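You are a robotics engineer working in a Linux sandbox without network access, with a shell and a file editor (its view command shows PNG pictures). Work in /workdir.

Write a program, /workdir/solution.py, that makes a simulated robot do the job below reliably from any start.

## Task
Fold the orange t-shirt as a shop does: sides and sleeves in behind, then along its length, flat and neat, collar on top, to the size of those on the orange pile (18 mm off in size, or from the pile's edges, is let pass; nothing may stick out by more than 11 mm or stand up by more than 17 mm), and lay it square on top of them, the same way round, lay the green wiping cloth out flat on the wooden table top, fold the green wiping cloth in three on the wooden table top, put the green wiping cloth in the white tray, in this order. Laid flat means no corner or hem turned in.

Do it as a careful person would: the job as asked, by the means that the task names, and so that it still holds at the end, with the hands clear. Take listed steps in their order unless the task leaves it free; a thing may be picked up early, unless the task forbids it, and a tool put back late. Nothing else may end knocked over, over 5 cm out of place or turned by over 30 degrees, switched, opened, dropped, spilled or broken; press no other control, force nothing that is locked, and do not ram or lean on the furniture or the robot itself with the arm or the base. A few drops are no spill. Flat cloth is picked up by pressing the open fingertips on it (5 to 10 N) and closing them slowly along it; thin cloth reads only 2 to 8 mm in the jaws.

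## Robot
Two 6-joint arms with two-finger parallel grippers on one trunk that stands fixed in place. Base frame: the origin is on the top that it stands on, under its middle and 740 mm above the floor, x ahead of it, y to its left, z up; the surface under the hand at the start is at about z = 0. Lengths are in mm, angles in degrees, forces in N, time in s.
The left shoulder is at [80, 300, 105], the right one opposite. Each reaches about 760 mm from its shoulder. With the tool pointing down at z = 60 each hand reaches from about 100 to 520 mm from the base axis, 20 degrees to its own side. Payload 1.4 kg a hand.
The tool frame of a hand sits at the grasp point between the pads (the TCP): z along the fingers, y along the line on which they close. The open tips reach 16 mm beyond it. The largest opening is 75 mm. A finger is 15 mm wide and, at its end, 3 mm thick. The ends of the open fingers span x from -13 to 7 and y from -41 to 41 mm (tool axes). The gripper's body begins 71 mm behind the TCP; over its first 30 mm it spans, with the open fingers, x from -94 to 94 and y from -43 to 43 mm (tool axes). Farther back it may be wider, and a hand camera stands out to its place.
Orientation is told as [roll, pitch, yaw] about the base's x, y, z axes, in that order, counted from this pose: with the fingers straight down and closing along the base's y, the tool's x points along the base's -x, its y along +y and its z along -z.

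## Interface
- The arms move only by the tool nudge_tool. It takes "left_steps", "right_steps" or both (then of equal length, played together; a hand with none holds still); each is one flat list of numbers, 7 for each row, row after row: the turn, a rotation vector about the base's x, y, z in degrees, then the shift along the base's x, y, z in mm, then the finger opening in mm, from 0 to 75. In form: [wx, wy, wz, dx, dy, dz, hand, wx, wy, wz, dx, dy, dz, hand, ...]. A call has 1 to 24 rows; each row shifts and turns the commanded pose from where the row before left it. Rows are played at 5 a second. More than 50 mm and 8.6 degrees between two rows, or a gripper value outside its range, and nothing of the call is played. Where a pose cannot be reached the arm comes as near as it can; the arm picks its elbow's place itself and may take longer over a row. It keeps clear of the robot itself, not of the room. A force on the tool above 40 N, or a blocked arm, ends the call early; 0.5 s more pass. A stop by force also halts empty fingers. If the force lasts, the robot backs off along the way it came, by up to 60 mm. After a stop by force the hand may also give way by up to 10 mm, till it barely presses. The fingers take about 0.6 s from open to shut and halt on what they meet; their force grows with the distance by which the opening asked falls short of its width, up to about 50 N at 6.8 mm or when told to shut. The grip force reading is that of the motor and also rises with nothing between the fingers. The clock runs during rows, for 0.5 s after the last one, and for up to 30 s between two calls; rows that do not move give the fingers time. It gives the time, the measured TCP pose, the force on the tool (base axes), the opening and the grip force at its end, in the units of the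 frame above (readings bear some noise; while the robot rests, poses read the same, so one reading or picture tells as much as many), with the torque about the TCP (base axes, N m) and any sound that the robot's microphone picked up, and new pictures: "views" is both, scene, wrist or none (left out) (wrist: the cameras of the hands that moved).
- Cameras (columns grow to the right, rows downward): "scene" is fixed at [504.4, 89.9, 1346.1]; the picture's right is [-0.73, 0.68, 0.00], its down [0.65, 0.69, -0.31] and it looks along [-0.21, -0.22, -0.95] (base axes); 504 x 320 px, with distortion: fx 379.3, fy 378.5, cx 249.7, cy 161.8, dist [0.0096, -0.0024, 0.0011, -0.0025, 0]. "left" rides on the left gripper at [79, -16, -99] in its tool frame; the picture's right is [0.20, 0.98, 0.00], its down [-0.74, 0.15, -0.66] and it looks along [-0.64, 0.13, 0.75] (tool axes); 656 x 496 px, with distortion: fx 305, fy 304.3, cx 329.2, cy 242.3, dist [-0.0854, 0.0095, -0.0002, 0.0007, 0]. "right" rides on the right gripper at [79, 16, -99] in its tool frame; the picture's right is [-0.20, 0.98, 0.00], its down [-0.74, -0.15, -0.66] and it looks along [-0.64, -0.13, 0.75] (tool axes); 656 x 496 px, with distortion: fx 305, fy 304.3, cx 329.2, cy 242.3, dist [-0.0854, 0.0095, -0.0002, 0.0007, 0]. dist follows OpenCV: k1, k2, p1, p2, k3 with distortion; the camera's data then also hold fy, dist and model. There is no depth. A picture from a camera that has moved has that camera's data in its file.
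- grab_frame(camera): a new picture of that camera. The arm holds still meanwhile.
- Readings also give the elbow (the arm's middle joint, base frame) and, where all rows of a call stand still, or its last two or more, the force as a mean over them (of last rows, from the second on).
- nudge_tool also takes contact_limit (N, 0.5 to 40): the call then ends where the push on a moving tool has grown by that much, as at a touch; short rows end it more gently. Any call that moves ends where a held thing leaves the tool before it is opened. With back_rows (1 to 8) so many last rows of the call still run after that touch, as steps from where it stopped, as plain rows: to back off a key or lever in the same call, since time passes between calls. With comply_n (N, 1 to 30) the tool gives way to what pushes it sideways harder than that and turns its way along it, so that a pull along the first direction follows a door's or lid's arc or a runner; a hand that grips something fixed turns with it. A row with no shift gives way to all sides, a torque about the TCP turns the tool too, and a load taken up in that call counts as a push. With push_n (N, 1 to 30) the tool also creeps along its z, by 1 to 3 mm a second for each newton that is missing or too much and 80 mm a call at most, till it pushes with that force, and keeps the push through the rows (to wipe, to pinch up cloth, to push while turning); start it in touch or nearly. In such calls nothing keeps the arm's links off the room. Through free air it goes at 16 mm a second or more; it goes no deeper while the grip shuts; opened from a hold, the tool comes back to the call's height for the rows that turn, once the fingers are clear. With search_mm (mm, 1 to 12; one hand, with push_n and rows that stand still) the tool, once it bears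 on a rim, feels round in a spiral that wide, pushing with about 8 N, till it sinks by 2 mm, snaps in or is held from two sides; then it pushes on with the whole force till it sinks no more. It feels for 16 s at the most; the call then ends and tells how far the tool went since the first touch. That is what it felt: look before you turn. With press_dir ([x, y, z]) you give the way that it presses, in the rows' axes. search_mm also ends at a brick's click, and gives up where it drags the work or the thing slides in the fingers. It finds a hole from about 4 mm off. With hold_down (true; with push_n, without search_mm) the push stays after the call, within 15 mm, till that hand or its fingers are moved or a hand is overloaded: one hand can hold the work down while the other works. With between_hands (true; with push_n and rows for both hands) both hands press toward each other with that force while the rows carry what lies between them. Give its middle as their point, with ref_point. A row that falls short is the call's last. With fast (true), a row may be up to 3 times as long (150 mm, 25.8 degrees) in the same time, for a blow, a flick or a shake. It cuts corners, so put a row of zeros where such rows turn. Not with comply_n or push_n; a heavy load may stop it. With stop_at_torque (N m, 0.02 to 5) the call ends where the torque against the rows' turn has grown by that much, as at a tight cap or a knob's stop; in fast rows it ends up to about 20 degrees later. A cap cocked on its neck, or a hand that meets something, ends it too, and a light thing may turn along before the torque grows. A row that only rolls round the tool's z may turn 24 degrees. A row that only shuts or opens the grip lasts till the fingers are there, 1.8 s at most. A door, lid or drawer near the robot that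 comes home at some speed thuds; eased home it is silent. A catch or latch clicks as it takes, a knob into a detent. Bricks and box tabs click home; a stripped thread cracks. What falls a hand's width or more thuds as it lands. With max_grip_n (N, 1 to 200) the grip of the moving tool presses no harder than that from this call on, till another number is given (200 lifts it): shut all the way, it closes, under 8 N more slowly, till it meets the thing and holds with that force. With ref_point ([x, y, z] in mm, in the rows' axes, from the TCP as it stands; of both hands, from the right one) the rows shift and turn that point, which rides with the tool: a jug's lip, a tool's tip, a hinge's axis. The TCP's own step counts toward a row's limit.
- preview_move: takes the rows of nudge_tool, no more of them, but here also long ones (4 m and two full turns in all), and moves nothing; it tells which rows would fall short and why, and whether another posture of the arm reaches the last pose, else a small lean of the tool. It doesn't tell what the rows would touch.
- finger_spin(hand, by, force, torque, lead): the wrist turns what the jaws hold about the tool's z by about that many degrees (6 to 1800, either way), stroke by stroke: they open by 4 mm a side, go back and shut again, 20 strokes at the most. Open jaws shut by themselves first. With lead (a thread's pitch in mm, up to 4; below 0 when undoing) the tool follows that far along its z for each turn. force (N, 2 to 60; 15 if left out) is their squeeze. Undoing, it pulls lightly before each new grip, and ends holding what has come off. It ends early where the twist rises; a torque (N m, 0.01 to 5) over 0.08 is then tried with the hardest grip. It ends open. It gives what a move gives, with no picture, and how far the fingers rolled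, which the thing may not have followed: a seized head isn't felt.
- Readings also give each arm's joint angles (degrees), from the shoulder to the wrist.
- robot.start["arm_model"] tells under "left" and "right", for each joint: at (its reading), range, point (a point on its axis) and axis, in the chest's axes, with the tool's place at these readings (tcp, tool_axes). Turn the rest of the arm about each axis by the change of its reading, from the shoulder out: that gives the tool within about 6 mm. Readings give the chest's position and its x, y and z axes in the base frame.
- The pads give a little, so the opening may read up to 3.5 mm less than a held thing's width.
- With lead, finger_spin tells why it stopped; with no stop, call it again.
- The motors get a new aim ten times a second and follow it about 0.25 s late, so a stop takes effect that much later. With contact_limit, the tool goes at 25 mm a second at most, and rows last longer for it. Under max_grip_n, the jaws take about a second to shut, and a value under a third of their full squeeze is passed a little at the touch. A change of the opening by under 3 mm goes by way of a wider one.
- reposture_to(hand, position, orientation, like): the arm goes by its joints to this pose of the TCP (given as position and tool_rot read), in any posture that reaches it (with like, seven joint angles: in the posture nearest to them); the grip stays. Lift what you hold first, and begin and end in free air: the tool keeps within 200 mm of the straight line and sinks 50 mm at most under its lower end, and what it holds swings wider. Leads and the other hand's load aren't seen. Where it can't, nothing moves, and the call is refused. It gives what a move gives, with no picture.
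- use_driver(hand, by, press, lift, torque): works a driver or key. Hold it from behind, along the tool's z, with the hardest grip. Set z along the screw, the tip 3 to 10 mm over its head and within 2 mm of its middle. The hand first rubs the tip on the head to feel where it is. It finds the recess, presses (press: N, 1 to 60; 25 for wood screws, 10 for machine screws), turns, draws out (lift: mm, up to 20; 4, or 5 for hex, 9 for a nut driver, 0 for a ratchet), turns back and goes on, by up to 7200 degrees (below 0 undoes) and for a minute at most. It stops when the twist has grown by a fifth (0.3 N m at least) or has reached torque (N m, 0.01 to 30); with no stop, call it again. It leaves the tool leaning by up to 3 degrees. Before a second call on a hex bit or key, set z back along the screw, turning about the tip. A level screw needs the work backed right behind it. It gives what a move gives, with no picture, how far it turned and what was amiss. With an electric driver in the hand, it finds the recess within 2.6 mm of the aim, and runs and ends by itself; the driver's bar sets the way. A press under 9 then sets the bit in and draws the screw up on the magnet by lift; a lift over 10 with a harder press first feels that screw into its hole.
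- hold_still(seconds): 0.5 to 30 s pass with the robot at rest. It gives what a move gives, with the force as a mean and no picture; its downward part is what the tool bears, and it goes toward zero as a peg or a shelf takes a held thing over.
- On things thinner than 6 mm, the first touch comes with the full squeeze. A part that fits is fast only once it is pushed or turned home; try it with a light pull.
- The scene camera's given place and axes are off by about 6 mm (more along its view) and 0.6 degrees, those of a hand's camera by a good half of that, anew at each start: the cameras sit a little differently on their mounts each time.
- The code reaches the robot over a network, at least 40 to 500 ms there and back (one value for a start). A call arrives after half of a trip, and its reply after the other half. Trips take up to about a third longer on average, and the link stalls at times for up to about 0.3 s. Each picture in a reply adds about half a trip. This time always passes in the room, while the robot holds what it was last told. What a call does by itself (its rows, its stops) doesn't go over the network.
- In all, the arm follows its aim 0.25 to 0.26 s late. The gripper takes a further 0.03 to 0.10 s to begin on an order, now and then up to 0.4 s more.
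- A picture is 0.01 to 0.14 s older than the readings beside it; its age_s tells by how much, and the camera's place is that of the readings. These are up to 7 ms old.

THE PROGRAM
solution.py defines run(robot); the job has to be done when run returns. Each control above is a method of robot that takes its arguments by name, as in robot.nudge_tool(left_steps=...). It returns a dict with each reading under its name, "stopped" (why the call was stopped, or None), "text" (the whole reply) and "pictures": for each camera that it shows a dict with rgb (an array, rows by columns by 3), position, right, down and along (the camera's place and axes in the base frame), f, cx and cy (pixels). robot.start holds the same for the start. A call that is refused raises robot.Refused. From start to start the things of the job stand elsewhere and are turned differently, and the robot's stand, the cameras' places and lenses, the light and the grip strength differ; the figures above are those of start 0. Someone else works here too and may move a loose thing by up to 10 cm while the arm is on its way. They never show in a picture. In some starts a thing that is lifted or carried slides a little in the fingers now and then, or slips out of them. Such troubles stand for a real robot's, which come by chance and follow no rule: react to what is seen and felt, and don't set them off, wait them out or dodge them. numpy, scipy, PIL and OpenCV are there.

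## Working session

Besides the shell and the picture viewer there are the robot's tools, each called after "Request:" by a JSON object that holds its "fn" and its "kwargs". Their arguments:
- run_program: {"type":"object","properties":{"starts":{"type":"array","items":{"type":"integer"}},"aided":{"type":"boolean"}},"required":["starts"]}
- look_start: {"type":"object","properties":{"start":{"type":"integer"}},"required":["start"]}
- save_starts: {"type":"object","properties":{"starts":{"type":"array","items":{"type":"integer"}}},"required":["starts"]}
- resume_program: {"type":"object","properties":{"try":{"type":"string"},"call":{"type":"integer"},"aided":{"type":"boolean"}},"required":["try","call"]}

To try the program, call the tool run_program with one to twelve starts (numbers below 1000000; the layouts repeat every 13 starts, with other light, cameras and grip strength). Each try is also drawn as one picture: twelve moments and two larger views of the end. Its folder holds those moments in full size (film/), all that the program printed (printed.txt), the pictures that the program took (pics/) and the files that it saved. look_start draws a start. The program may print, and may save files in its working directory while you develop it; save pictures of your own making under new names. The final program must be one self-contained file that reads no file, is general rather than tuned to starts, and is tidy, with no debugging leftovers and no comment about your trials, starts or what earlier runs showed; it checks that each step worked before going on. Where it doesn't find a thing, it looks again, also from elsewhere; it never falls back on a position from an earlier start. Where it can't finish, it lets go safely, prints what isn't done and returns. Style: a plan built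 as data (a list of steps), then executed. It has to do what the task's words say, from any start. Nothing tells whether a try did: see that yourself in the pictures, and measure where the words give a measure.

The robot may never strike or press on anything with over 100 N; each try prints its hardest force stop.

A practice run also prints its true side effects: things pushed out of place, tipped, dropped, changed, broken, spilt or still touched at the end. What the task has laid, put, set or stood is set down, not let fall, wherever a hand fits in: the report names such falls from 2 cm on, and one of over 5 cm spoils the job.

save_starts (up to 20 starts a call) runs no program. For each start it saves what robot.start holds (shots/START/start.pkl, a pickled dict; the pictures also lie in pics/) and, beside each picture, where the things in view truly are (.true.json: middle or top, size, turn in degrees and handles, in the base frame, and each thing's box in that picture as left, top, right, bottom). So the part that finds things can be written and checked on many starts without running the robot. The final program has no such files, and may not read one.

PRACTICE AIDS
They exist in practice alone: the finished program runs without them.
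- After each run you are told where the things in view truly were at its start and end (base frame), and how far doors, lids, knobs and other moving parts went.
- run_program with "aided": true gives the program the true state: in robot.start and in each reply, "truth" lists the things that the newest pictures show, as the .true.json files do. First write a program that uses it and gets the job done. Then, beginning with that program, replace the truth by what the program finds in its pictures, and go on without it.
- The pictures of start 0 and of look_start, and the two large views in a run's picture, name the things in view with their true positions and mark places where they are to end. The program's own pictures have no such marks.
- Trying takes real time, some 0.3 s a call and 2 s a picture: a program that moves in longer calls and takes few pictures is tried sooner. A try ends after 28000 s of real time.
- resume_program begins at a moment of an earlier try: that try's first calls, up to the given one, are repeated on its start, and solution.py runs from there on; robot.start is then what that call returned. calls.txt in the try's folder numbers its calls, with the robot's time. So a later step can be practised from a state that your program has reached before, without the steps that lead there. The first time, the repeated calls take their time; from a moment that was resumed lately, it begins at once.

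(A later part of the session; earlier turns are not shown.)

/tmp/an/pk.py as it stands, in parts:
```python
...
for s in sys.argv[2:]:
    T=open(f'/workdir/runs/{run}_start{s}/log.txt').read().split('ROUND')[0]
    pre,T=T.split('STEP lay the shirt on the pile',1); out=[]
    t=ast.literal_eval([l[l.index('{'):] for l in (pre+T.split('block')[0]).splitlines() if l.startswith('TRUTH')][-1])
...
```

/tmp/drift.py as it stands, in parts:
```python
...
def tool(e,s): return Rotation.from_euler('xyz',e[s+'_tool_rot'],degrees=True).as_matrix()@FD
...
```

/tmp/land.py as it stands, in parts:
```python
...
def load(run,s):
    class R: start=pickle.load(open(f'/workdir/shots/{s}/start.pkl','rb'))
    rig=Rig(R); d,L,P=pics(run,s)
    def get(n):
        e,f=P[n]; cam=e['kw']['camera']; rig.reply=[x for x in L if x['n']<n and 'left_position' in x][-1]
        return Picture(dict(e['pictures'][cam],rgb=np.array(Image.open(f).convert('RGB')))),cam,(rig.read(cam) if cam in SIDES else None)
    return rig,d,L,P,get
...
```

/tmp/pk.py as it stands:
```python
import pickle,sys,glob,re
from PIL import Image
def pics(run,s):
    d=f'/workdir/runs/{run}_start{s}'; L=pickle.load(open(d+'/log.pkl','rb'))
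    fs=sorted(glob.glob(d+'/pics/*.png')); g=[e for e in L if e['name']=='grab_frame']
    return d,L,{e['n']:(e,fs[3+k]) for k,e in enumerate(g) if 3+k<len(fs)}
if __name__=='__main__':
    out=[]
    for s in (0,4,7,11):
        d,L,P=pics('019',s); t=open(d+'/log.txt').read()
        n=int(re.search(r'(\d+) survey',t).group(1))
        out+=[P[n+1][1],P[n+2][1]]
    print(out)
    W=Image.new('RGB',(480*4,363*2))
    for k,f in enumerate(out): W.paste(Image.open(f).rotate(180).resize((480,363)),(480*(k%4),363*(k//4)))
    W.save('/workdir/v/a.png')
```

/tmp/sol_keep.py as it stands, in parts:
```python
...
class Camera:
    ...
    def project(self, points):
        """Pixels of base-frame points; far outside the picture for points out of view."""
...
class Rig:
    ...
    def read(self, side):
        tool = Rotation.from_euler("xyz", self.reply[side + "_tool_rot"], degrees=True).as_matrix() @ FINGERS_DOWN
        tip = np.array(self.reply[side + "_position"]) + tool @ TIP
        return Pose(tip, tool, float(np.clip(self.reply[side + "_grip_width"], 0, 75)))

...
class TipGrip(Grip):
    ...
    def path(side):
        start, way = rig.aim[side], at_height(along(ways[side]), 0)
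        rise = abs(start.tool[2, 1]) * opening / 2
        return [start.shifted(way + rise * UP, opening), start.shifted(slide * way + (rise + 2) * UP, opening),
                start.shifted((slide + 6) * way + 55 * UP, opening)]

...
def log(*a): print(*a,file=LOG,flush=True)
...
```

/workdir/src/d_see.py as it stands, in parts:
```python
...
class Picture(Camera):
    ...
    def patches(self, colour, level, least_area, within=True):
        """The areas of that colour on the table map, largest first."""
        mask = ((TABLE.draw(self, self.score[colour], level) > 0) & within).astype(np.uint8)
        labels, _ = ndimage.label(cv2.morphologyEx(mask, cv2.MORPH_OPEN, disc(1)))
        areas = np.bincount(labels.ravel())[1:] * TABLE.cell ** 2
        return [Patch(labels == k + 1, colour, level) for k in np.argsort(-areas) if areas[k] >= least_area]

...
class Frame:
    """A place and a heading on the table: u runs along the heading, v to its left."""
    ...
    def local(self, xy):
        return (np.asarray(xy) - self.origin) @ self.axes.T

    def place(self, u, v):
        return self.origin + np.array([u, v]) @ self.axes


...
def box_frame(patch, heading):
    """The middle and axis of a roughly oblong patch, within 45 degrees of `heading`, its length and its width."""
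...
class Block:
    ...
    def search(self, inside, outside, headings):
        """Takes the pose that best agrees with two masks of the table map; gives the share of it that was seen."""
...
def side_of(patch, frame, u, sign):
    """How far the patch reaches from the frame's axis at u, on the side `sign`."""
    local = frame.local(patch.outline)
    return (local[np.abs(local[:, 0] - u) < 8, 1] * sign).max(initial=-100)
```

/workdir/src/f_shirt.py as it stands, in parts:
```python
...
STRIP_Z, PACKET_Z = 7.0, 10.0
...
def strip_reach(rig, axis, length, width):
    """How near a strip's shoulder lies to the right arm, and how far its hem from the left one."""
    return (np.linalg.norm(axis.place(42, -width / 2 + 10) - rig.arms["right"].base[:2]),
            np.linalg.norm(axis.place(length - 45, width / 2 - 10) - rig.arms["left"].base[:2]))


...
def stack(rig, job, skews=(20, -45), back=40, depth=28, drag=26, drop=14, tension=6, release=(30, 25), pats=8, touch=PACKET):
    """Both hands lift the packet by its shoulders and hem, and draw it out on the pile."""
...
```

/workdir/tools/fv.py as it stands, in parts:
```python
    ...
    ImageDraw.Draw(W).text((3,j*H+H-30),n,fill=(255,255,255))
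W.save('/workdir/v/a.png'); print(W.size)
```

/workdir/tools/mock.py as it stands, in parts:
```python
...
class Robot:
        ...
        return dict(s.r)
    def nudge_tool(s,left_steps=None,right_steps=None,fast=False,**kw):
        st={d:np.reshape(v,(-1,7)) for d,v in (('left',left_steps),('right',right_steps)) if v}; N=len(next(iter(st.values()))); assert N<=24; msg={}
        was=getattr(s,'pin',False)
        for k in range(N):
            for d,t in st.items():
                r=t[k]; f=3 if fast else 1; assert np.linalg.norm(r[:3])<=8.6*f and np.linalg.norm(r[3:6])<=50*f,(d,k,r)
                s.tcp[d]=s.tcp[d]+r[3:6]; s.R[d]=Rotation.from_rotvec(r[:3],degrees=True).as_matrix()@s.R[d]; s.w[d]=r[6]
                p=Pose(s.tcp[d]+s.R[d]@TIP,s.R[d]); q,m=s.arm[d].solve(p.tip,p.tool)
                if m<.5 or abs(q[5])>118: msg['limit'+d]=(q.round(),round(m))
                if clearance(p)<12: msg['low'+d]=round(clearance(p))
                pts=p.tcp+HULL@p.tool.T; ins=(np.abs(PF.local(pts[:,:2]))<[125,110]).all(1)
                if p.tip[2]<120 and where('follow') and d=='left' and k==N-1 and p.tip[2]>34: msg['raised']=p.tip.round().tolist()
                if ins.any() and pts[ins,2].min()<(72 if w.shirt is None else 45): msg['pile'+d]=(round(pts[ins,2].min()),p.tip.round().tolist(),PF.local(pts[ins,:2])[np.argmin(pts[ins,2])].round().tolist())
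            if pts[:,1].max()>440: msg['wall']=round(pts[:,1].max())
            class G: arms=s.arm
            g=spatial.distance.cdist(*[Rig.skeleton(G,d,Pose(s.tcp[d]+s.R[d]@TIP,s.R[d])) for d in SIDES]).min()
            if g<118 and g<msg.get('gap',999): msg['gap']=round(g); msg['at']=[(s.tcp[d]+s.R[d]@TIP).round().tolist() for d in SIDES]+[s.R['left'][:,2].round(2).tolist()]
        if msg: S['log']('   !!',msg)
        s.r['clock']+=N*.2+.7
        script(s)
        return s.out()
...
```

```bash
cd /workdir; cat > /tmp/an/pw.py <<'EOF'
# top views of the hand pictures before the packet pinch: pw.py RUN side starts
import sys; sys.path.insert(0,'/tmp')
from land import *
import ast
run,side=sys.argv[1:3]; tiles=[]
for a in sys.argv[3:]:
    s,*which=map(int,a.split(':'))
    rig,d,L,P,get=load(run,s); T=open(d+'/log.txt').read().split('ROUND')[0].split('STEP lay the shirt on the pile')[1].split('jaws')[0]
    ns=[]; lines=T.splitlines()
    for k,l in enumerate(lines):
        if ' above ' in l:
            n=int(l.split()[0])
            ns+=[m for m in (n+1,n+2) if m in P and P[m][0]['kw']['camera']==side]
    for i in which or [0]:
        n=ns[i]; p,cam,h=get(n)
        sh=[e for e in L if e['n']>n and e['name']=='nudge_tool']
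        im=(255*(p.rgb/255.)**.75).astype(np.uint8).copy()
        tips=[]
        for e in sh[1:3]:
            rig.reply=e; q=rig.read(side)
            for sg in (1,-1):
                x=q.tip+sg*q.opening/2*q.tool[:,1]; x[2]=4
                px=p.project(x[None])[0]; cv2.circle(im,tuple(int(v) for v in px),3,(0,0,255) if e is sh[1] else (0,255,0),-1)
        im=np.ascontiguousarray(im[::-1,::-1][40:400,110:560]); cv2.putText(im,f"{s}:{i} w{q.opening:.1f}",(3,14),0,.5,(0,0,255),1)
        tiles.append(im)
while len(tiles)%4: tiles.append(tiles[0]*0)
Image.fromarray(np.vstack([np.hstack(tiles[k:k+4]) for k in range(0,len(tiles),4)])).save('/workdir/v/a.png')
EOF
python3 /tmp/an/pw.py 031 right 30:0:1:2:3 32:0:1 42 31 13 27 48 46
```

```text
(no output)
```

View /workdir/v/a.png

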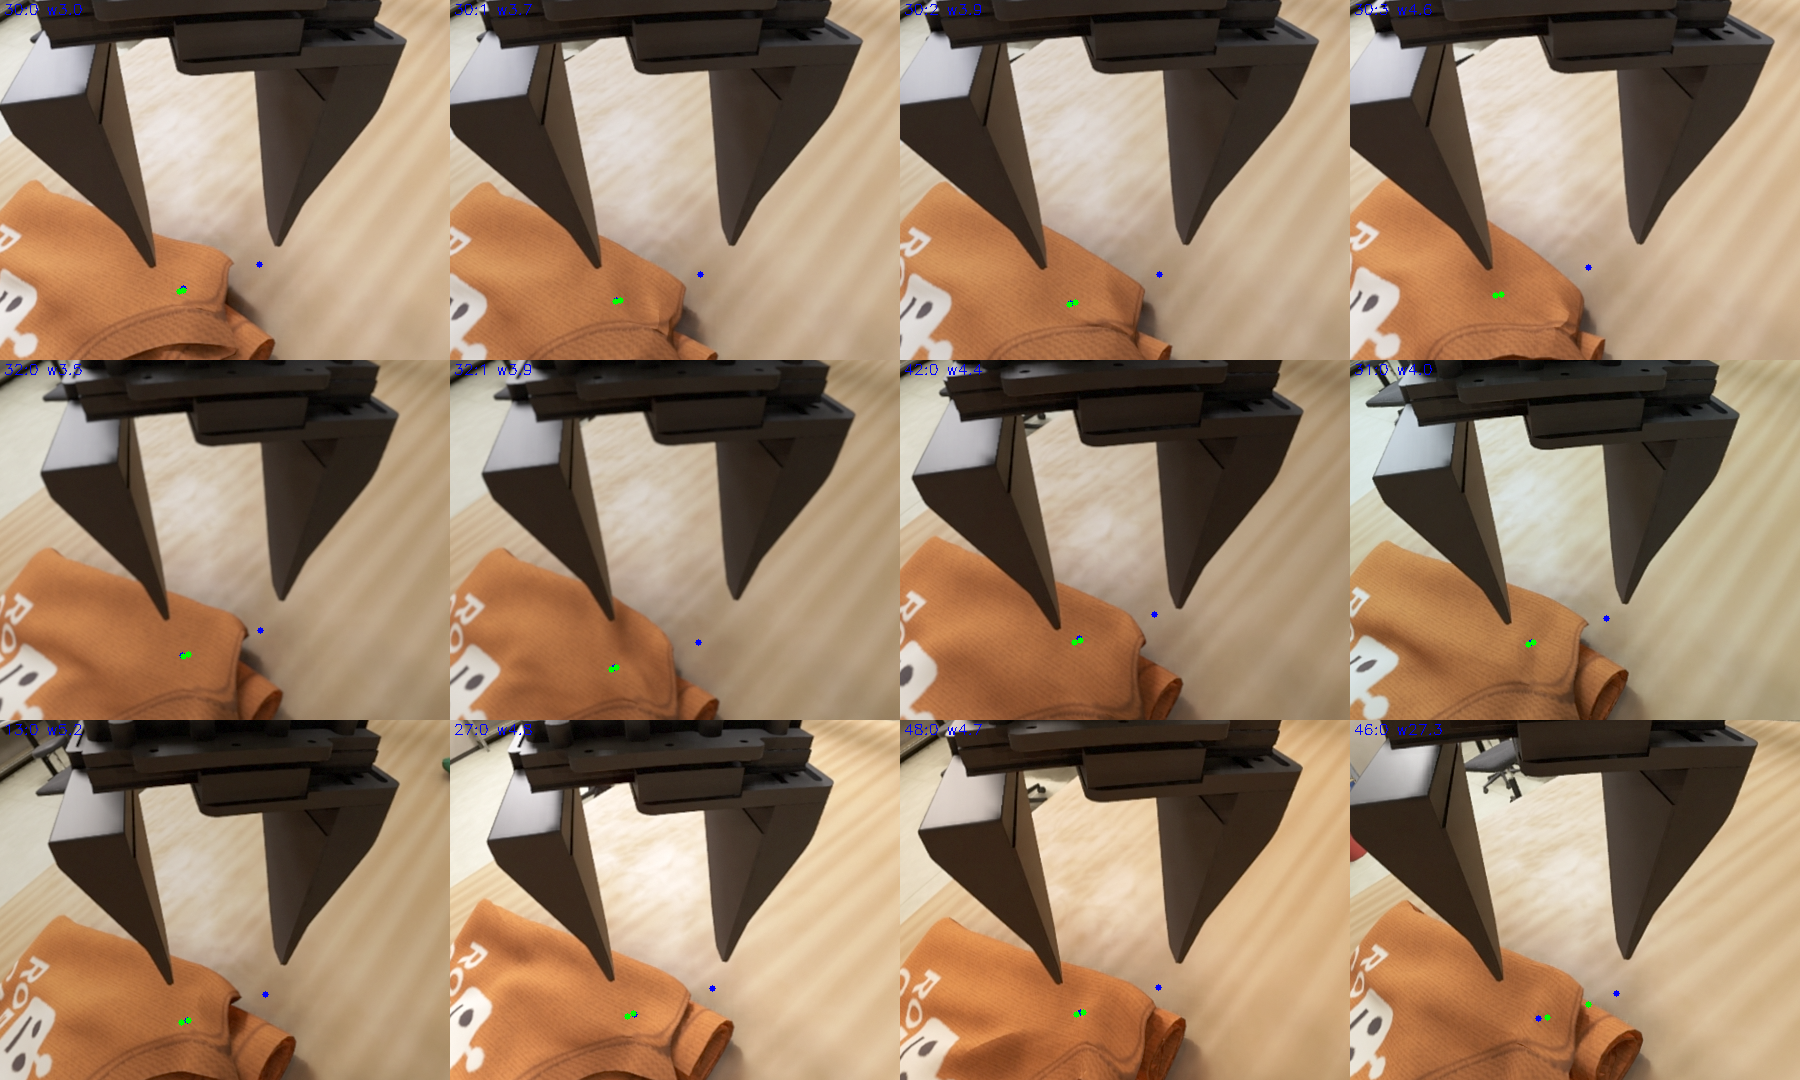

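```bash
cd /workdir; grep -n -A14 "^def side_of\|^def box_frame" src/d_see.py; cat > /tmp/an/oh.py <<'EOF'
import sys; sys.path.insert(0,'/tmp')
from land import *
import ast
exec(open('/workdir/src/f_shirt.py').read())
tiles=[]
for a in sys.argv[1:]:
    run,s=a.split(':'); s=int(s)
    rig,d,L,P,get=load(run,s); T=open(d+'/log.txt').read().split('ROUND')[0]
    pre,post=T.split('STEP fold the shirt along its length',1)
    n0=[int(l.split()[1]) for l in pre.splitlines() if l.startswith('TRUTH')][-1]; n1=[int(l.split()[1]) for l in post.splitlines() if l.startswith('TRUTH')][0]
    hd=float([l for l in pre.splitlines() if l.startswith('strip')][-1].split(']')[1].split()[0])
    p0,p1=get(n0)[0],get(n1)[0]
    pick=lambda p,z,c:min(p.patches('orange',z,30000),key=lambda q:np.linalg.norm(q.centre-c))
    strip=pick(p0,STRIP_Z,(450,-230)); F,length,width=box_frame(strip,hd); F=Frame(F.place(-length/2,0),F.heading)
    pk=pick(p1,PACKET_Z,(570,-200))
    so=lambda q,u:np.array([side_of(q,F,u,sg) for sg in (1,-1)])
    sh=so(strip,45); hem=so(strip,length-45); top=so(pk,length-45)
    free=[l for l in post.splitlines() if ' settled ' in l or ' carry ' in l or ' free ' in l]; k=[i for i,l in enumerate(free) if ' free ' in l][0]
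    errs=[np.array(x.split(),float)[:2]@F.axes[1] for x in re.findall(r'err\[([^]]*)\]',free[k-1])]
    print(a,'shoulder',sh.round(),'hem',hem.round(),so(strip,length-15).round(),'packet',top.round(),'over',(top-hem).round(),'lat err',np.round(errs))
    u,v=np.meshgrid(np.arange(length+30,length-270,-1.),np.arange(140,-140,-1.),indexing='ij')
    xy=F.origin+np.stack([u,v],-1).reshape(-1,2)@F.axes; px=p1.project(np.column_stack([xy,np.full(len(xy),10.)])).reshape(*u.shape,2).astype(np.float32)
    im=cv2.remap(p1.rgb,px[...,0],px[...,1],cv2.INTER_CUBIC); im=(255*(im/255.)**.8).astype(np.uint8)
    Q=lambda uv:np.round(np.array([140,length+30])-np.array(uv)[...,::-1]).astype(np.int32)
    cv2.polylines(im,[Q(F.local(strip.outline))],True,(0,0,255),1); cv2.putText(im,a,(3,12),0,.42,(0,0,255),1); tiles.append(im[:300])
while len(tiles)%6: tiles.append(tiles[0]*0)
Image.fromarray(np.vstack([np.hstack(tiles[k:k+6]) for k in range(0,len(tiles),6)])).save('/workdir/v/a.png')
EOF
python3 /tmp/an/oh.py $(for s in 2 32 21 13 25 27 30 31 36 42 46 48; do echo 031:$s; done) $(for s in 0 2 14 16 17 18 32 33 21 22 23 24; do echo 026:$s; done)
```

```text
168:def box_frame(patch, heading):
169-    """The middle and axis of a roughly oblong patch, within 45 degrees of `heading`, its length and its width."""
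170-    centre, _, angle = cv2.minAreaRect(patch.outline.astype(np.float32))
171-    frame = Frame(centre, heading + wrap(angle - heading, 90))
172-    for _ in range(2):
173-        local = frame.local(patch.outline)
174-        low, high = local[:, 0].min(), local[:, 0].max()
175-        inset = min(35, (high - low) / 4)
176-        sides = local[(local[:, 0] > low + inset) & (local[:, 0] < high - inset)]
177-        middle = (sides[:, 1].min() + sides[:, 1].max()) / 2
178-        left, right = fit_line(sides[sides[:, 1] > middle]), fit_line(sides[sides[:, 1] < middle])
179-        frame = Frame(frame.place((low + high) / 2, (left[0] + right[0]) / 2),
180-                      frame.heading + math.degrees((left[1] + right[1]) / 2))
181-    return frame, np.ptp(frame.local(patch.outline)[:, 0]), left[0] - right[0]
182-
--
329:def side_of(patch, frame, u, sign):
330-    """How far the patch reaches from the frame's axis at u, on the side `sign`."""
331-    local = frame.local(patch.outline)
332-    return (local[np.abs(local[:, 0] - u) < 8, 1] * sign).max(initial=-100)
031:2 shoulder [98. 92.] hem [100. 100.] [ 98. 100.] packet [118. 116.] over [18. 16.] lat err [-13.   1.]
031:32 shoulder [106.  98.] hem [98. 99.] [95. 98.] packet [119. 113.] over [21. 14.] lat err [-5.  1.]
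031:21 shoulder [97. 95.] hem [100. 104.] [ 95. 104.] packet [111. 106.] over [11.  2.] lat err [-5.  1.]
031:13 shoulder [98. 94.] hem [100. 102.] [ 98. 103.] packet [111. 107.] over [11.  5.] lat err [-5. -2.]
031:25 shoulder [101.  93.] hem [100.  99.] [ 99. 100.] packet [117. 107.] over [17.  8.] lat err [-4.  2.]
031:27 shoulder [97. 91.] hem [100. 103.] [ 98. 103.] packet [106. 104.] over [6. 2.] lat err [-5.  1.]
031:30 shoulder [104.  99.] hem [100. 101.] [ 98. 100.] packet [121. 107.] over [21.  7.] lat err [-4.  1.]
031:31 shoulder [105. 102.] hem [ 99. 103.] [ 97. 103.] packet [117. 118.] over [18. 15.] lat err [-4. -1.]
031:36 shoulder [95. 89.] hem [103. 106.] [ 99. 108.] packet [105. 106.] over [2. 0.] lat err [-3. -0.]
031:42 shoulder [100. 100.] hem [102. 104.] [ 98. 106.] packet [114. 106.] over [13.  2.] lat err [-3. -1.]
031:46 shoulder [94. 89.] hem [100. 104.] [100. 106.] packet [105. 105.] over [4. 1.] lat err [-4. -0.]
031:48 shoulder [97. 96.] hem [100. 106.] [ 98. 108.] packet [106. 108.] over [6. 2.] lat err [-10.   2.]
026:0 shoulder [97. 96.] hem [ 97. 103.] [ 92. 103.] packet [110. 114.] over [13. 11.] lat err [-3.  1.]
026:2 shoulder [97. 91.] hem [101. 101.] [100. 101.] packet [116. 116.] over [14. 15.] lat err [-12.   2.]
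026:14 shoulder [100.  95.] hem [101. 101.] [ 99. 103.] packet [120. 105.] over [19.  4.] lat err [-8.  1.]
026:16 shoulder [100.  99.] hem [100. 103.] [ 98. 106.] packet [112. 106.] over [12.  3.] lat err [-4.  0.]
026:17 shoulder [105. 101.] hem [100. 103.] [ 99. 104.] packet [121. 111.] over [21.  9.] lat err [-4.  1.]
026:18 shoulder [103.  98.] hem [101. 101.] [ 98. 100.] packet [109. 113.] over [ 9. 12.] lat err [-4.  1.]
026:32 shoulder [102.  98.] hem [101. 104.] [100. 106.] packet [116. 115.] over [15. 11.] lat err [-1. -0.]
026:33 shoulder [97. 93.] hem [ 99. 100.] [ 96. 101.] packet [103. 114.] over [ 4. 14.] lat err [-3. -2.]
026:21 shoulder [97. 95.] hem [ 97. 105.] [ 92. 104.] packet [109. 114.] over [12. 10.] lat err [-6.  0.]
026:22 shoulder [93. 94.] hem [ 99. 101.] [ 95. 102.] packet [106. 116.] over [ 8. 15.] lat err [-5.  1.]
026:23 shoulder [103.  93.] hem [102. 100.] [100. 102.] packet [105. 113.] over [ 3. 13.] lat err [-4.  0.]
026:24 shoulder [103.  95.] hem [100. 102.] [ 97. 101.] packet [112. 106.] over [12.  4.] lat err [-3. -1.]
```

View /workdir/v/a.png

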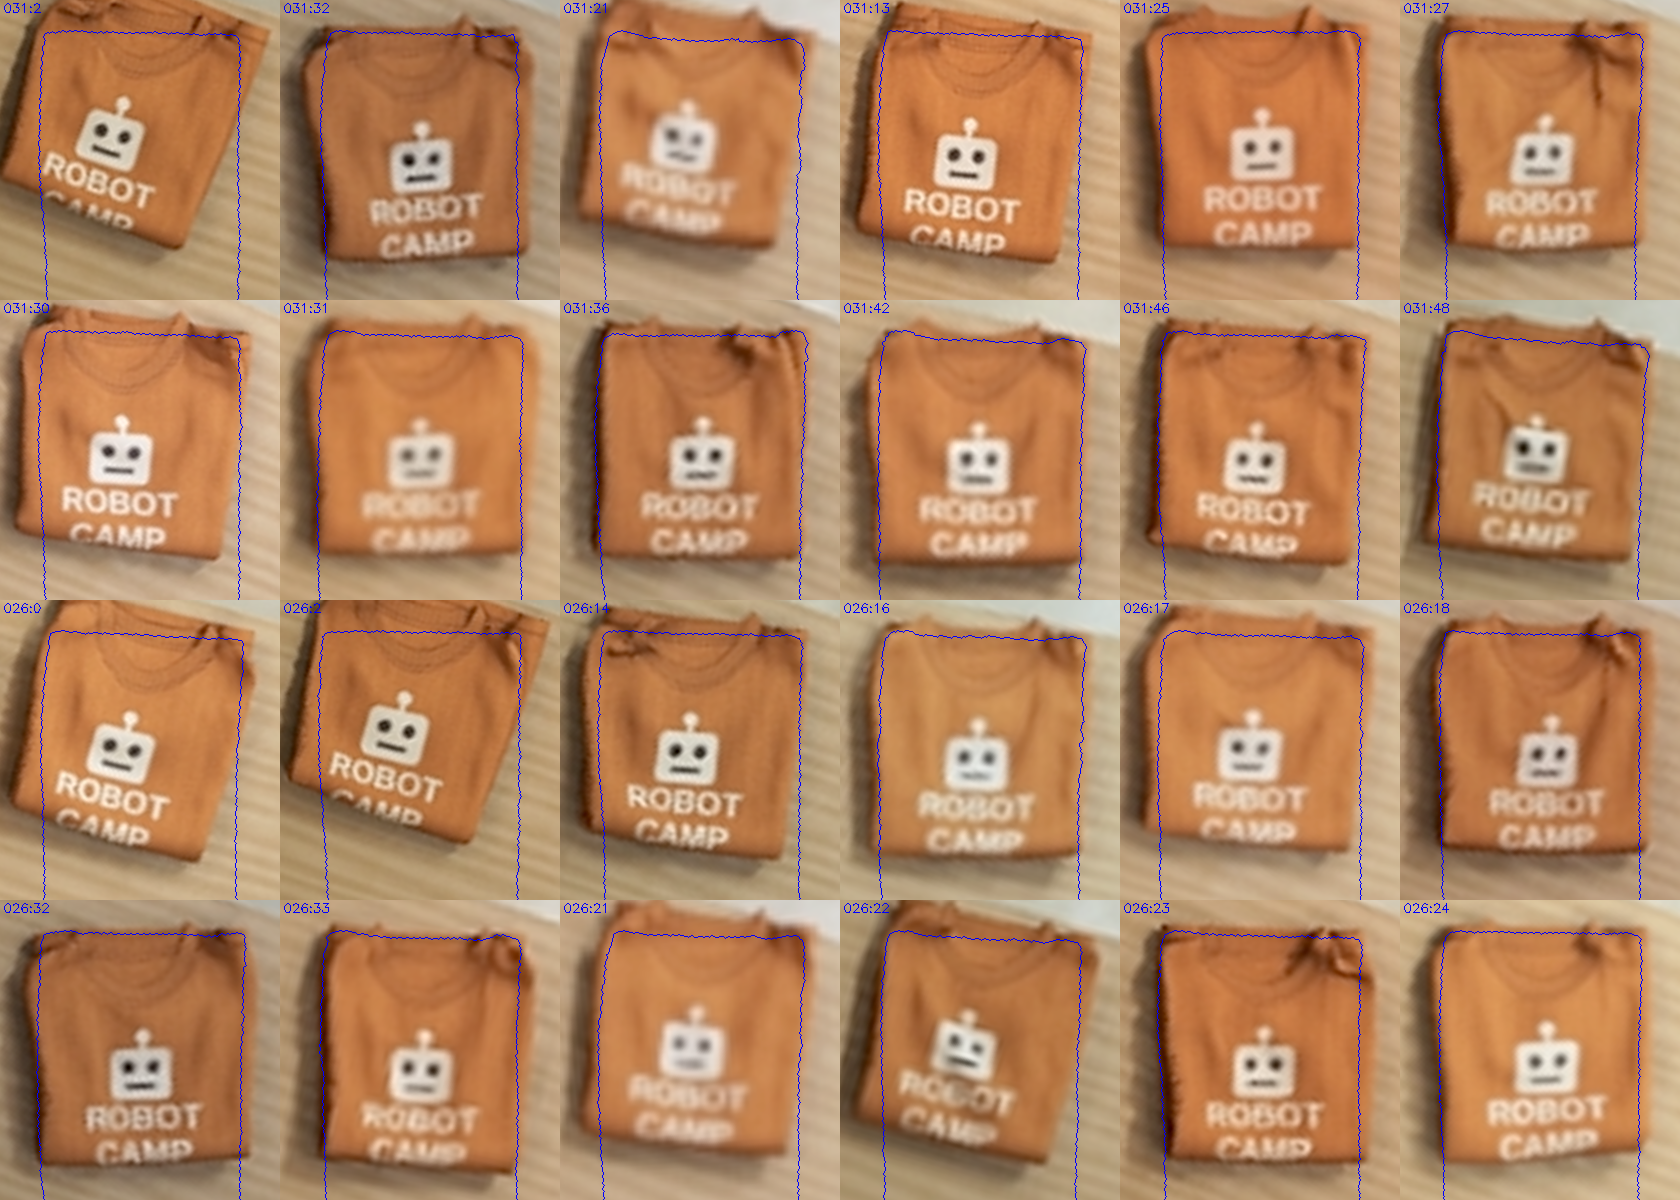

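```bash
cd /workdir; sed -n '/^class Sighting/,/^def side_of/p' src/d_see.py | head -110; cat > /tmp/an/pk2.py <<'EOF'
import sys,re,ast,numpy as np,glob
rows={'left':[],'right':[]}
for run in sys.argv[1:]:
  for d in sorted(glob.glob(f'/workdir/runs/{run}_start*')):
    T=open(d+'/log.txt').read().split('ROUND')[0]
    if 'STEP lay the shirt on the pile' not in T: continue
    pre,T=T.split('STEP lay the shirt on the pile',1); T=T.split('MISS')[0].split('jaws')[0]
    for side in rows:
        l=[l for l in T.splitlines() if l.startswith('edge '+side)]
        if not l: continue
        l=l[0]; err=np.array(re.findall(r'\[([^]]*)\]',l)[-1].split(),float); nrm=np.radians(float(re.search(r'normal (-?\d+)',l).group(1)))
        sh=[l for l in T.splitlines() if ' shut  ' in l]
        k=[k for k in re.finditer(r'\|([lr]) \[([^]]*)\] err\[([^]]*)\] rot\[([^]]*)\] F\[([^]]*)\] w([\d.]+)',sh[-1]) if k.group(1)==side[0]][0]
        ax=np.array([np.sin(nrm),-np.cos(nrm),0]); rot=np.array(k.group(4).split(),float)
        rows[side].append((float(k.group(6)),d[-11:],'tilt '+re.search(r'tilt (\(.*?\))',l).group(1),'roll err %.1f'%(err[3:]@ax),'dz %.0f'%err[2],'z %.0f'%float(k.group(2).split()[2]),'rot %.1f'%(rot@ax),'stops',len(sh)-1))
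for side in rows:
    print(side)
    for r in sorted(rows[side]): print('  ',*r)
EOF
python3 /tmp/an/pk2.py 026 031
```

```text
class Sighting:
    """The edges of one colour in a picture, as rays from a camera whose pose is only roughly known.

    A hand camera's error is a shift, which takes the hand's readings to the map, and a turn in the tool's axes about its tip.
    """

    def __init__(self, picture, colour, hand=None, shift=(0, 0), spread=0.0, sag=0.0, skew=(0, 0, 0)):
        self.rays, self.inner_rays = (picture.rays(pixels) if len(pixels) else np.zeros((0, 3)) for pixels in picture.edge_pixels(colour))
        self.picture, self.position, self.spread, self.fit = picture, picture.position, spread, 0.0
        self.pivot, self.axes = (picture.position, np.eye(3)) if hand is None else (hand.tip, hand.tool)
        self.error = np.array([*shift, -sag, *skew], float)
        self.doubt = np.full(6, 1e-3) if hand is None else np.array([spread, spread, 3.0, 1.7, 1.7, 3.0])

    @property
    def shift(self):
        return self.error[:2]

    def corrected(self, error):
        """The camera's place with that error, and by how much it is turned."""
        spin = Rotation.from_rotvec(self.axes @ error[3:], degrees=True).as_matrix()
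        return self.pivot + error[:3] + spin @ (self.position - self.pivot), spin

    def cast(self, level, error=None, chosen=slice(None), inner=False):
        """Where the rays meet a level, and the eye that they come from."""
        eye, spin = self.corrected(self.error if error is None else error)
        rays = (self.inner_rays if inner else self.rays)[chosen] @ spin.T
        return (eye + rays * ((level - eye[2]) / np.minimum(rays[:, 2:], -0.05)))[:, :2], eye

    def close_up(self, patch, xy):
        """A patch as this sighting shows it round a point; what is out of its view stays as it was."""
        grid, camera = Grid(xy[0] + np.array([-100, 100]), xy[1] + np.array([-100, 100]), 1.5), copy.copy(self.picture)
        camera.position, spin = self.corrected(self.error)
        camera.axes = spin @ camera.axes
        seen = grid.draw(camera, 1 - camera.hidden, patch.level, cv2.INTER_NEAREST) > 0
        mask = np.where(seen, grid.draw(camera, camera.score[patch.colour], patch.level) > 0,
                        patch.distance(grid.points()).reshape(grid.shape) < 0)
        return Patch(mask, patch.colour, patch.level, grid) if mask.sum() > 100 else None


def align(thing, sightings, within=260.0, doubt=None):
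    """Fits sightings to a patch or a block, as far as they lie `within` reach of their hands. Sets each one's share that fits.

    A block's pose is fitted with them, as far as the doubt about it goes.
    """
    parts = []
    for sighting in sightings:
        points = sighting.cast(thing.level)[0]
        if len(points) >= 30:
            by_hand = sighting.spread > 0
            far = np.linalg.norm(points - sighting.pivot[:2], axis=1) * by_hand
            gate = 25 + 1.5 * sighting.spread + 0.1 * far
            outside, inside = (thing.distance(*sighting.cast(thing.level, inner=inner), thing.pose) for inner in (False, True))
            chosen = np.nonzero((far < within) & (np.abs(outside) < gate) & (inside < outside))[0]
            if len(chosen) >= 30:
                chosen = chosen[::max(1, len(chosen) // 300)]
                parts.append((sighting, chosen, 1.5 + far[chosen] / 100 + 1.5 * (not by_hand)))
    if not parts:
        return

    def gaps(values, k):
        sighting, chosen, noise = parts[k]
        return thing.distance(*sighting.cast(thing.level, values[6 * k:6 * k + 6], chosen), values[6 * len(parts):]) / noise

    def misfit(values, reach):
        every = [gaps(values, k) for k in range(len(parts))]
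        softened = [math.sqrt(40 / len(e)) * np.sign(e) * reach * np.sqrt(np.log1p((e / reach) ** 2)) for e in every]
        return np.concatenate(softened + [(values - prior) / doubt])

    values = prior = np.concatenate([part[0].error for part in parts] + [thing.pose])
    doubt = np.concatenate([part[0].doubt for part in parts] + [thing.doubt if doubt is None else doubt])
    for reach in (8.0, 3.0, 1.5):
        values = optimize.least_squares(misfit, values, x_scale=doubt, max_nfev=20, args=(reach,)).x
    for k, (sighting, _, _) in enumerate(parts):
        sighting.error, sighting.fit = values[6 * k:6 * k + 6], float(np.mean(np.abs(gaps(values, k)) < 2))
    thing.pose = values[6 * len(parts):]


def shirt_frame(patch):
    """The mirror axis of a spread shirt, from the top of its shoulders toward its hem, and its misfit."""
    outline = patch.outline[::3]

    def misfit(v):
        frame = Frame(patch.centre + v[1] * along(v[0] + 90), v[0])
        return patch.distance(frame.origin + (frame.local(outline) * [1, -1]) @ frame.axes)

    start = min(np.arange(0, 180, 3.0), key=lambda heading: np.abs(misfit([heading, 0])).mean())
    fit = optimize.least_squares(misfit, [start, 0.0], loss="soft_l1", f_scale=3).x
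    frame = Frame(patch.centre + fit[1] * along(fit[0] + 90), fit[0])
    local = frame.local(patch.outline)
    if local[np.argmax(np.abs(local[:, 1])), 0] > 0:
        frame = Frame(frame.origin, frame.heading + 180)
    top = frame.local(patch.outline)[:, 0].min()
    return Frame(frame.place(top, 0), frame.heading), float(np.abs(misfit(fit)).mean())


def cuff_of(patch, frame, sign):
    """The outer tip and the lower corner of the sleeve on the side `sign` of the frame; None if it is not spread out."""
    local = frame.local(patch.outline) * [1, sign]
    body = np.median([side_of(patch, frame, u, sign) for u in np.linspace(0.6, 0.9, 7) * local[:, 0].max()])
    if local[:, 1].max() < max(body + 55, 225):
        return None
    sleeve = local[local[:, 1] > body + 20]
    tip, corner = sleeve[np.argmax(sleeve[:, 1])], sleeve[np.argmax(sleeve @ [1, 0.4])]
    return frame.place(*(tip * [1, sign])), frame.place(*(corner * [1, sign]))


def side_of(patch, frame, u, sign):
left
   0.2 026_start32 tilt (0, 5) roll err -2.8 dz -3 z -2 rot -2.5 stops 0
   2.7 031_start36 tilt (0, 5) roll err -3.7 dz -3 z 5 rot -3.3 stops 0
   3.1 031_start42 tilt (0, 10) roll err -4.4 dz -5 z 11 rot -4.4 stops 0
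   3.8 026_start24 tilt (0, 5) roll err -4.7 dz -3 z 7 rot -4.3 stops 0
   3.8 031_start31 tilt (0, 5) roll err -4.6 dz -4 z 13 rot -4.3 stops 0
   3.9 031_start32 tilt (0, 5) roll err -4.5 dz 0 z -0 rot -4.2 stops 0
   4.0 /026_start0 tilt (0, 10) roll err -2.5 dz -5 z 17 rot -5.5 stops 0
   4.1 026_start33 tilt (0, 10) roll err -2.8 dz -4 z 10 rot -5.1 stops 0
   4.3 026_start16 tilt (0, 10) roll err -4.6 dz -3 z 10 rot -4.9 stops 0
   4.5 026_start23 tilt (0, 5) roll err -2.2 dz -4 z 8 rot -4.7 stops 0
   4.7 031_start46 tilt (0, 10) roll err -3.5 dz -4 z 10 rot -4.4 stops 1
   5.3 /026_start2 tilt (0, 10) roll err -3.5 dz -4 z 16 rot -5.1 stops 0
   5.6 031_start30 tilt (0, 5) roll err -4.7 dz -5 z 15 rot -5.6 stops 0
   6.1 026_start21 tilt (0, 10) roll err -4.1 dz -4 z 17 rot -6.3 stops 0
   6.1 031_start27 tilt (0, 10) roll err -4.0 dz -8 z 20 rot -5.1 stops 0
   6.2 026_start14 tilt (0, 5) roll err -5.8 dz -3 z 18 rot -6.3 stops 0
   6.2 031_start48 tilt (0, 10) roll err -5.4 dz -8 z 22 rot -5.8 stops 0
   6.3 026_start18 tilt (0, 5) roll err -5.2 dz -3 z 14 rot -5.8 stops 0
   6.3 031_start13 tilt (0, 10) roll err -4.0 dz -8 z 17 rot -4.6 stops 0
   6.4 031_start21 tilt (0, 10) roll err -4.9 dz -6 z 18 rot -5.4 stops 0
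   6.6 026_start17 tilt (0, 5) roll err -5.0 dz -3 z 15 rot -5.8 stops 0
   6.6 026_start22 tilt (0, 10) roll err -3.6 dz -4 z 20 rot -6.3 stops 0
   7.2 /031_start2 tilt (0, 10) roll err -3.1 dz -7 z 19 rot -4.7 stops 0
   8.4 031_start25 tilt (0, 5) roll err -4.0 dz -5 z 16 rot 0.0 stops 1
right
   3.0 031_start30 tilt (0, 0) roll err -2.0 dz -6 z 3 rot -1.5 stops 0
   3.5 031_start32 tilt (0, 0) roll err -1.9 dz -4 z 3 rot -0.9 stops 0
   3.8 026_start32 tilt (0, 0) roll err -2.0 dz -6 z 4 rot -1.3 stops 0
   4.0 026_start17 tilt (0, 0) roll err -1.8 dz -6 z 5 rot -2.2 stops 0
   4.0 026_start24 tilt (0, 0) roll err -1.8 dz -5 z 9 rot -2.7 stops 0
   4.0 031_start31 tilt (0, 0) roll err -2.0 dz -4 z 7 rot -2.5 stops 0
   4.1 /031_start2 tilt (0, 0) roll err -2.2 dz -4 z -2 rot -1.2 stops 0
   4.1 026_start16 tilt (0, 0) roll err -1.7 dz -5 z 7 rot -1.8 stops 0
   4.3 026_start18 tilt (0, 0) roll err -1.8 dz -5 z 8 rot -2.6 stops 0
   4.3 026_start21 tilt (0, 0) roll err -2.7 dz -3 z 7 rot -1.8 stops 0
   4.4 026_start14 tilt (0, 0) roll err -2.1 dz -6 z 8 rot -2.1 stops 0
   4.4 031_start42 tilt (0, 0) roll err -2.1 dz -4 z 6 rot -1.8 stops 0
   4.5 /026_start2 tilt (0, 0) roll err -1.9 dz -5 z -1 rot -1.0 stops 0
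   4.5 026_start22 tilt (0, 0) roll err -2.5 dz -2 z 2 rot -1.2 stops 0
   4.7 031_start48 tilt (0, 0) roll err -2.7 dz -2 z 2 rot -1.2 stops 0
   4.8 031_start27 tilt (0, 0) roll err -2.6 dz -2 z 8 rot -2.2 stops 0
   4.9 /026_start0 tilt (0, 0) roll err -1.9 dz -4 z 3 rot -2.0 stops 0
   5.2 031_start13 tilt (0, 0) roll err -2.2 dz -3 z 1 rot -1.7 stops 0
   5.2 031_start21 tilt (0, 0) roll err -2.9 dz -2 z 7 rot -2.4 stops 0
   5.2 031_start36 tilt (0, 0) roll err -2.4 dz -1 z 6 rot -2.2 stops 0
   5.5 026_start23 tilt (0, 0) roll err -2.5 dz -2 z 6 rot -2.0 stops 0
   6.5 026_start33 tilt (0, 0) roll err -2.4 dz -2 z 6 rot -2.0 stops 0
   6.5 031_start46 tilt (0, 0) roll err -2.6 dz -3 z 6 rot -1.4 stops 1
   17.7 031_start25 tilt (0, 0) roll err -2.3 dz -4 z 9 rot 0.0 stops 1
```

```bash
cd /workdir; for r in 031 026; do grep -H "passed its limit" runs/${r}_start*/log.txt | grep -v SETBACK | sed 's/runs.//; s/.log.txt//; s/the force on the tool passed its limit at//; s/(the readings are.*//' | cut -c1-290; done; echo; grep -A14 "STEP lay the shirt" runs/031_start25/log.txt | cut -c1-280
```

```text
031_start2:758 press    t=1170.6 |l [ 419.  -227.9   29. ] err[0. 0. 0.] rot[0. 0. 0.] F[ 1.5 -1.4  3.7] w32.4 stopped in row 3 (left hand):  40 N 
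031_start2:758 shut     t=1170.6 |l [ 419.  -227.9   29. ] err[0. 0. 0.] rot[0. 0. 0.] F[ 1.5 -1.4  3.7] w32.4 stopped in row 3 (left hand):  40 N 
031_start2:801 carry    t=1240.5 |l [ 605.3 -104.3   51.4] err[0. 0. 0.] rot[0. 0. 0.] F[ 2.  -1.7 -0.5] w2.0 |r [ 641.6 -277.9   49.7] err[0. 0. 0.] rot[0. 0. 0.] F[ 2.9 -0.7 -0.2] w2.1 stopped in row 20 (left hand):  40 N 
031_start25: 70 shut     t=124.3 |l [333.  -84.3  15.6] err[0. 0. 0.] rot[0. 0. 0.] F[0.5 1.  1.2] w18.5 |r [ 393.2 -267.9    8.1] err[0. 0. 0.] rot[0. 0. 0.] F[1.1 0.6 1.8] w27.4 stopped in row 5 (right hand):  40 N 
031_start25: 73 shut     t=129.8 |l [334.4 -82.5  15.6] err[0. 0. 0.] rot[0. 0. 0.] F[ 0.4 -0.2  1.5] w8.4 |r [ 394.7 -266.3    8.8] err[0. 0. 0.] rot[0. 0. 0.] F[ 0.2 -0.5  1. ] w17.7 stopped in row 7 (right hand):  40 N 
031_start25: 82 shut     t=141.8 |l [327.5 -76.8  11.3] err[0. 0. 0.] rot[0. 0. 0.] F[0.7 0.  0.9] w21.9 |r [ 394.  -253.     8.9] err[0. 0. 0.] rot[0. 0. 0.] F[-0.8  0.3  0.8] w31.9 stopped in row 5 (left hand):  40 N 
031_start25: 85 shut     t=146.5 |l [331.7 -76.8  11.3] err[0. 0. 0.] rot[0. 0. 0.] F[ 0.4 -1.4  0.3] w21.9 |r [ 395.7 -253.6    8.6] err[0. 0. 0.] rot[0. 0. 0.] F[-1.1  0.3  1.4] w31.1 stopped in row 5 (left hand):  40 N 
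031_start31: 77 shut     t=114.8 |l [363.4 -74.6  12.4] err[0. 0. 0.] rot[0. 0. 0.] F[-0.7  0.6  0.3] w20.4 |r [ 412.4 -262.8    8.3] err[0. 0. 0.] rot[0. 0. 0.] F[-2.2  0.1  0.8] w30.5 stopped in row 5 (left hand):  40 N 
031_start31: 87 shut     t=128.7 |l [367.  -81.2  13.3] err[0. 0. 0.] rot[0. 0. 0.] F[ 0.1 -0.1  0.4] w22.8 stopped in row 5 (left hand):  40 N 
031_start31: 90 shut     t=133.2 |l [373.7 -85.4  12.2] err[0. 0. 0.] rot[0. 0. 0.] F[0.6 1.  1.2] w10.1 stopped in row 8 (left hand):  40 N 
031_start32: 84 shut     t=130.3 |r [ 404.8 -267.4    5. ] err[0. 0. 0.] rot[0. 0. 0.] F[ 0.6 -1.6  1.1] w24.6 stopped in row 7 (right hand):  40 N 
031_start32:264 press    t=416.3 |r [ 646.  -424.5   11.7] err[0. 0. 0.] rot[0. 0. 0.] F[-2.4  0.1  2.1] w34.9 stopped in row 3 (right hand):  40 N 
031_start32:264 shut     t=416.3 |r [ 646.  -424.5   11.7] err[0. 0. 0.] rot[0. 0. 0.] F[-2.4  0.1  2.1] w34.9 stopped in row 3 (right hand):  40 N 
031_start32:361 press    t=576.1 |r [ 647.  -207.9   12.2] err[0. 0. 0.] rot[0. 0. 0.] F[-0.7 -0.9  0.8] w41.9 stopped in row 3 (right hand):  40 N 
031_start32:361 shut     t=576.1 |r [ 647.  -207.9   12.2] err[0. 0. 0.] rot[0. 0. 0.] F[-0.7 -0.9  0.8] w41.9 stopped in row 3 (right hand):  40 N 
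031_start46: 66 shut     t=116.8 |l [344.9 -98.5  11.2] err[0. 0. 0.] rot[0. 0. 0.] F[-0.1  0.2  0.9] w23.4 |r [ 402.3 -284.5    6.1] err[0. 0. 0.] rot[0. 0. 0.] F[-0.7 -0.7  1.4] w27.3 stopped in row 5 (left hand):  40 N 
026_start17: 81 shut     t=132.5 |r [ 405.2 -270.8    6.2] err[0. 0. 0.] rot[0. 0. 0.] F[0.5 0.4 1.5] w17.4 stopped in row 8 (right hand):  40 N 
026_start17:467 press    t=734.4 |l [ 431.2 -196.7   18.1] err[0. 0. 0.] rot[0. 0. 0.] F[-0.8  1.1  2.3] w41.3 stopped in row 3 (left hand):  40 N 
026_start17:467 shut     t=734.4 |l [ 431.2 -196.7   18.1] err[0. 0. 0.] rot[0. 0. 0.] F[-0.8  1.1  2.3] w41.3 stopped in row 3 (left hand):  40 N 
026_start2: 91 patted   t=145.7 |l [684.5 292.3 126.8] err[0. 0. 0.] rot[0. 0. 0.] F[2.3 0.6 2.4] w19.7 stopped in row 4 (left hand):  40 N 
026_start2:401 above    t=616.5 |l [ 472.3 -118.8   66.9] err[0. 0. 0.] rot[0. 0. 0.] F[-4.   2.5 -2.4] w42.2 |r [ 491.  -337.6   56.7] err[0. 0. 0.] rot[0. 0. 0.] F[ 3.8 -0.9 -0.4] w42.2 stopped in row 7 (left hand):  40 N 
026_start2:407 above    t=624.2 |l [ 474.9 -118.6   73.2] err[0. 0. 0.] rot[0. 0. 0.] F[ 0.1 -0.8 -0.1] w42.5 |r [ 488.4 -341.1   57.2] err[0. 0. 0.] rot[0. 0. 0.] F[ 2.6 -2.   0.3] w42.2 stopped in row 7 (left hand):  40 N 
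026_start22:208 press    t=337.0 |l [ 240.5 -190.6   14.9] err[0. 0. 0.] rot[0. 0. 0.] F[-0.1  0.4  1.8] w42.5 |r [ 259.6 -372.9    8.9] err[0. 0. 0.] rot[0. 0. 0.] F[-0.6  0.9 -0.9] w41.8 stopped in row 3 (left hand):  40 N 
026_start22:208 shut     t=337.0 |l [ 240.5 -190.6   14.9] err[0. 0. 0.] rot[0. 0. 0.] F[-0.1  0.4  1.8] w42.5 |r [ 259.6 -372.9    8.9] err[0. 0. 0.] rot[0. 0. 0.] F[-0.6  0.9 -0.9] w41.8 stopped in row 3 (left hand):  40 N 
026_start32: 88 shut     t=144.6 |l [350.8 -72.3   2.6] err[0. 0. 0.] rot[0. 0. 0.] F[0.2 0.8 1. ] w29.4 |r [ 403.4 -277.5    5.8] err[0. 0. 0.] rot[0. 0. 0.] F[-2.5  0.3  0.7] w39.8 stopped in row 4 (left hand):  40 N 
026_start32: 99 shut     t=159.2 |l [359.6 -75.8   0.8] err[0. 0. 0.] rot[0. 0. 0.] F[-0.8  0.   0.4] w24.4 |r [ 413.1 -271.2    5.4] err[0. 0. 0.] rot[0. 0. 0.] F[-0.5 -0.6  0.1] w34.1 stopped in row 6 (left hand):  40 N 

STEP lay the shirt on the pile call 59 t 108.0
packet [ 444.  -165.1] -165.4 246 213 0.97
 61 survey   t=114.0 |l [444.6 318.9  80.2] err[-1.1 -0.9  3. ] rot[ 0.1 -0.3 -0.1] F[-3.5  0.3 -1.9] w60.5 |r [458.4 155.1  84. ] err[-1.3  0.3  9.1] rot[ 0.8 -0.  -0.4] F[ 1.1  1.  -0.2] w59.4 
block left [557.1 221.4   3.7] gp [11.5 -8.4] [ -8.6 -12.5  -3.9  -0.4   0.2   1.3] 1.0 [([547.0, 225.0, 31.0], 93.0), ([547.0, 232.0, 10.0], 91.0), ([290.0, 226.0, 13.0], 90.0)]
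block right [557.1 221.4   3.7] gp [  8.7 -18.3] [  0.3 -17.4  -3.8   1.5   2.3  -0.4] 0.91 [([547.0, 225.0, 31.0], 93.0), ([547.0, 232.0, 10.0], 91.0), ([290.0, 226.0, 13.0], 90.0)]
 65 above    t=118.6 |l [318.  -83.9  55.6] err[ 3.9 -1.1 -1.2] rot[ 0.7 -0.  -0.3] F[ 1.6 -0.3  0.5] w41.6 |r [ 379.5 -275.8   55.8] err[ 2.8 -1.7  4.4] rot[-0.6  0.1 -0.2] F[ 0.9 -0.5  0.6] w51.6 
edge left CornerGrip [335.2 -76.2] None bite 29.79697762932554 head 35 tilt (0, 5) normal 125 fit 1.0 [ 7.3 -1.5 -4.8 -4.7 -0.3  4.9]
edge right CornerGrip [ 392.9 -296.9] [ 395.9 -296.4] bite 39.59797974644666 head -30 tilt (0, 0) normal -120 fit 0.87 [  8.3 -13.6  -3.6   3.1   0.8  -2.7]
 69 press    t=122.6 |l [329.3 -75.9  12.8] err[  7.9 -12.9  19. ] rot[-3.4 -2.   0.4] F[ 1.5 -1.8  5. ] w41.6 |r [ 391.9 -269.8    8.1] err[5.2 1.3 9.2] rot[ 0.6 -1.5 -0. ] F[ 0.5 -0.1  4.8] w51.6 
 70 shut     t=124.3 |l [333.  -84.3  15.6] err[0. 0. 0.] rot[0. 0. 0.] F[0.5 1.  1.2] w18.5 |r [ 393.2 -267.9    8.1] err[0. 0. 0.] rot[0. 0. 0.] F[1.1 0.6 1.8] w27.4 stopped in row 5 (right hand): the force on the tool passed its limit at 40 N (the readings are from after the s
 72 press    t=127.7 |l [328.4 -72.5  11.7] err[ 7.  -9.5 17.9] rot[-2.6 -1.4  0.3] F[0.  0.6 5.2] w41.1 |r [ 393.6 -267.3    8.6] err[6.9 3.8 9.7] rot[ 1.1 -1.9 -0. ] F[ 1.4 -0.4  5.4] w51.2 
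 73 shut     t=129.8 |l [334.4 -82.5  15.6] err[0. 0. 0.] rot[0. 0. 0.] F[ 0.4 -0.2  1.5] w8.4 |r [ 394.7 -266.3    8.8] err[0. 0. 0.] rot[0. 0. 0.] F[ 0.2 -0.5  1. ] w17.7 stopped in row 7 (right hand): the force on the tool passed its limit at 40 N (the readings are from after 
 75 held     t=132.2 |l [344.4 -93.1  17.8] err[-0.5  6.1  1.3] rot[ 1.3 -0.2  0.3] F[-0.2 -0.3  1.2] w0.1 |r [ 408.5 -248.7   16.6] err[ 0.9 -0.   6.1] rot[-0.5 -0.3  0.1] F[ 0.7 -0.8  2.7] w1.8 
MISS ['left', 'right']
 76 free     t=134.2 |l [333.6 -81.1  57.4] err[ -3.3   6.6 -14. ] rot[1.8 0.9 0.2] F[-0.5  0.2 -0.9] w21.8 |r [ 400.  -259.4   56.4] err[-0.5  1.3 -9.1] rot[-0.3  1.2 -0.2] F[-0.7  0.7 -1.5] w22.0 
```

```bash
cd /workdir; cat /tmp/pv.py; python3 /tmp/pv.py 450 4 $(for r in 031_start21 031_start36 031_start27 031_start48 026_start16 026_start24; do ls runs/$r/w_*piletop.png runs/$r/w_*pileside.png; done)
```

```text
import sys
from PIL import Image, ImageDraw
# pv.py W COLS files... raw pictures, wrist ones turned upright
w,cols=int(sys.argv[1]),int(sys.argv[2]); fs=sys.argv[3:]; h=int(w*496/656)
W=Image.new('RGB',(w*cols,h*((len(fs)+cols-1)//cols)))
for k,f in enumerate(fs):
    im=Image.open(f).convert('RGB')
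    if 'scene' not in f: im=im.rotate(180)
    im=im.resize((w,h),Image.LANCZOS).point(lambda v:int(255*(v/255)**0.8)); ImageDraw.Draw(im).text((3,3),f.split('/')[-3][9:]+' '+f.split('/')[-1][:-4],fill=(0,0,255)); W.paste(im,(w*(k%cols),h*(k//cols)))
W.save('/workdir/v/a.png'); print(W.size)
(1800, 1020)
```

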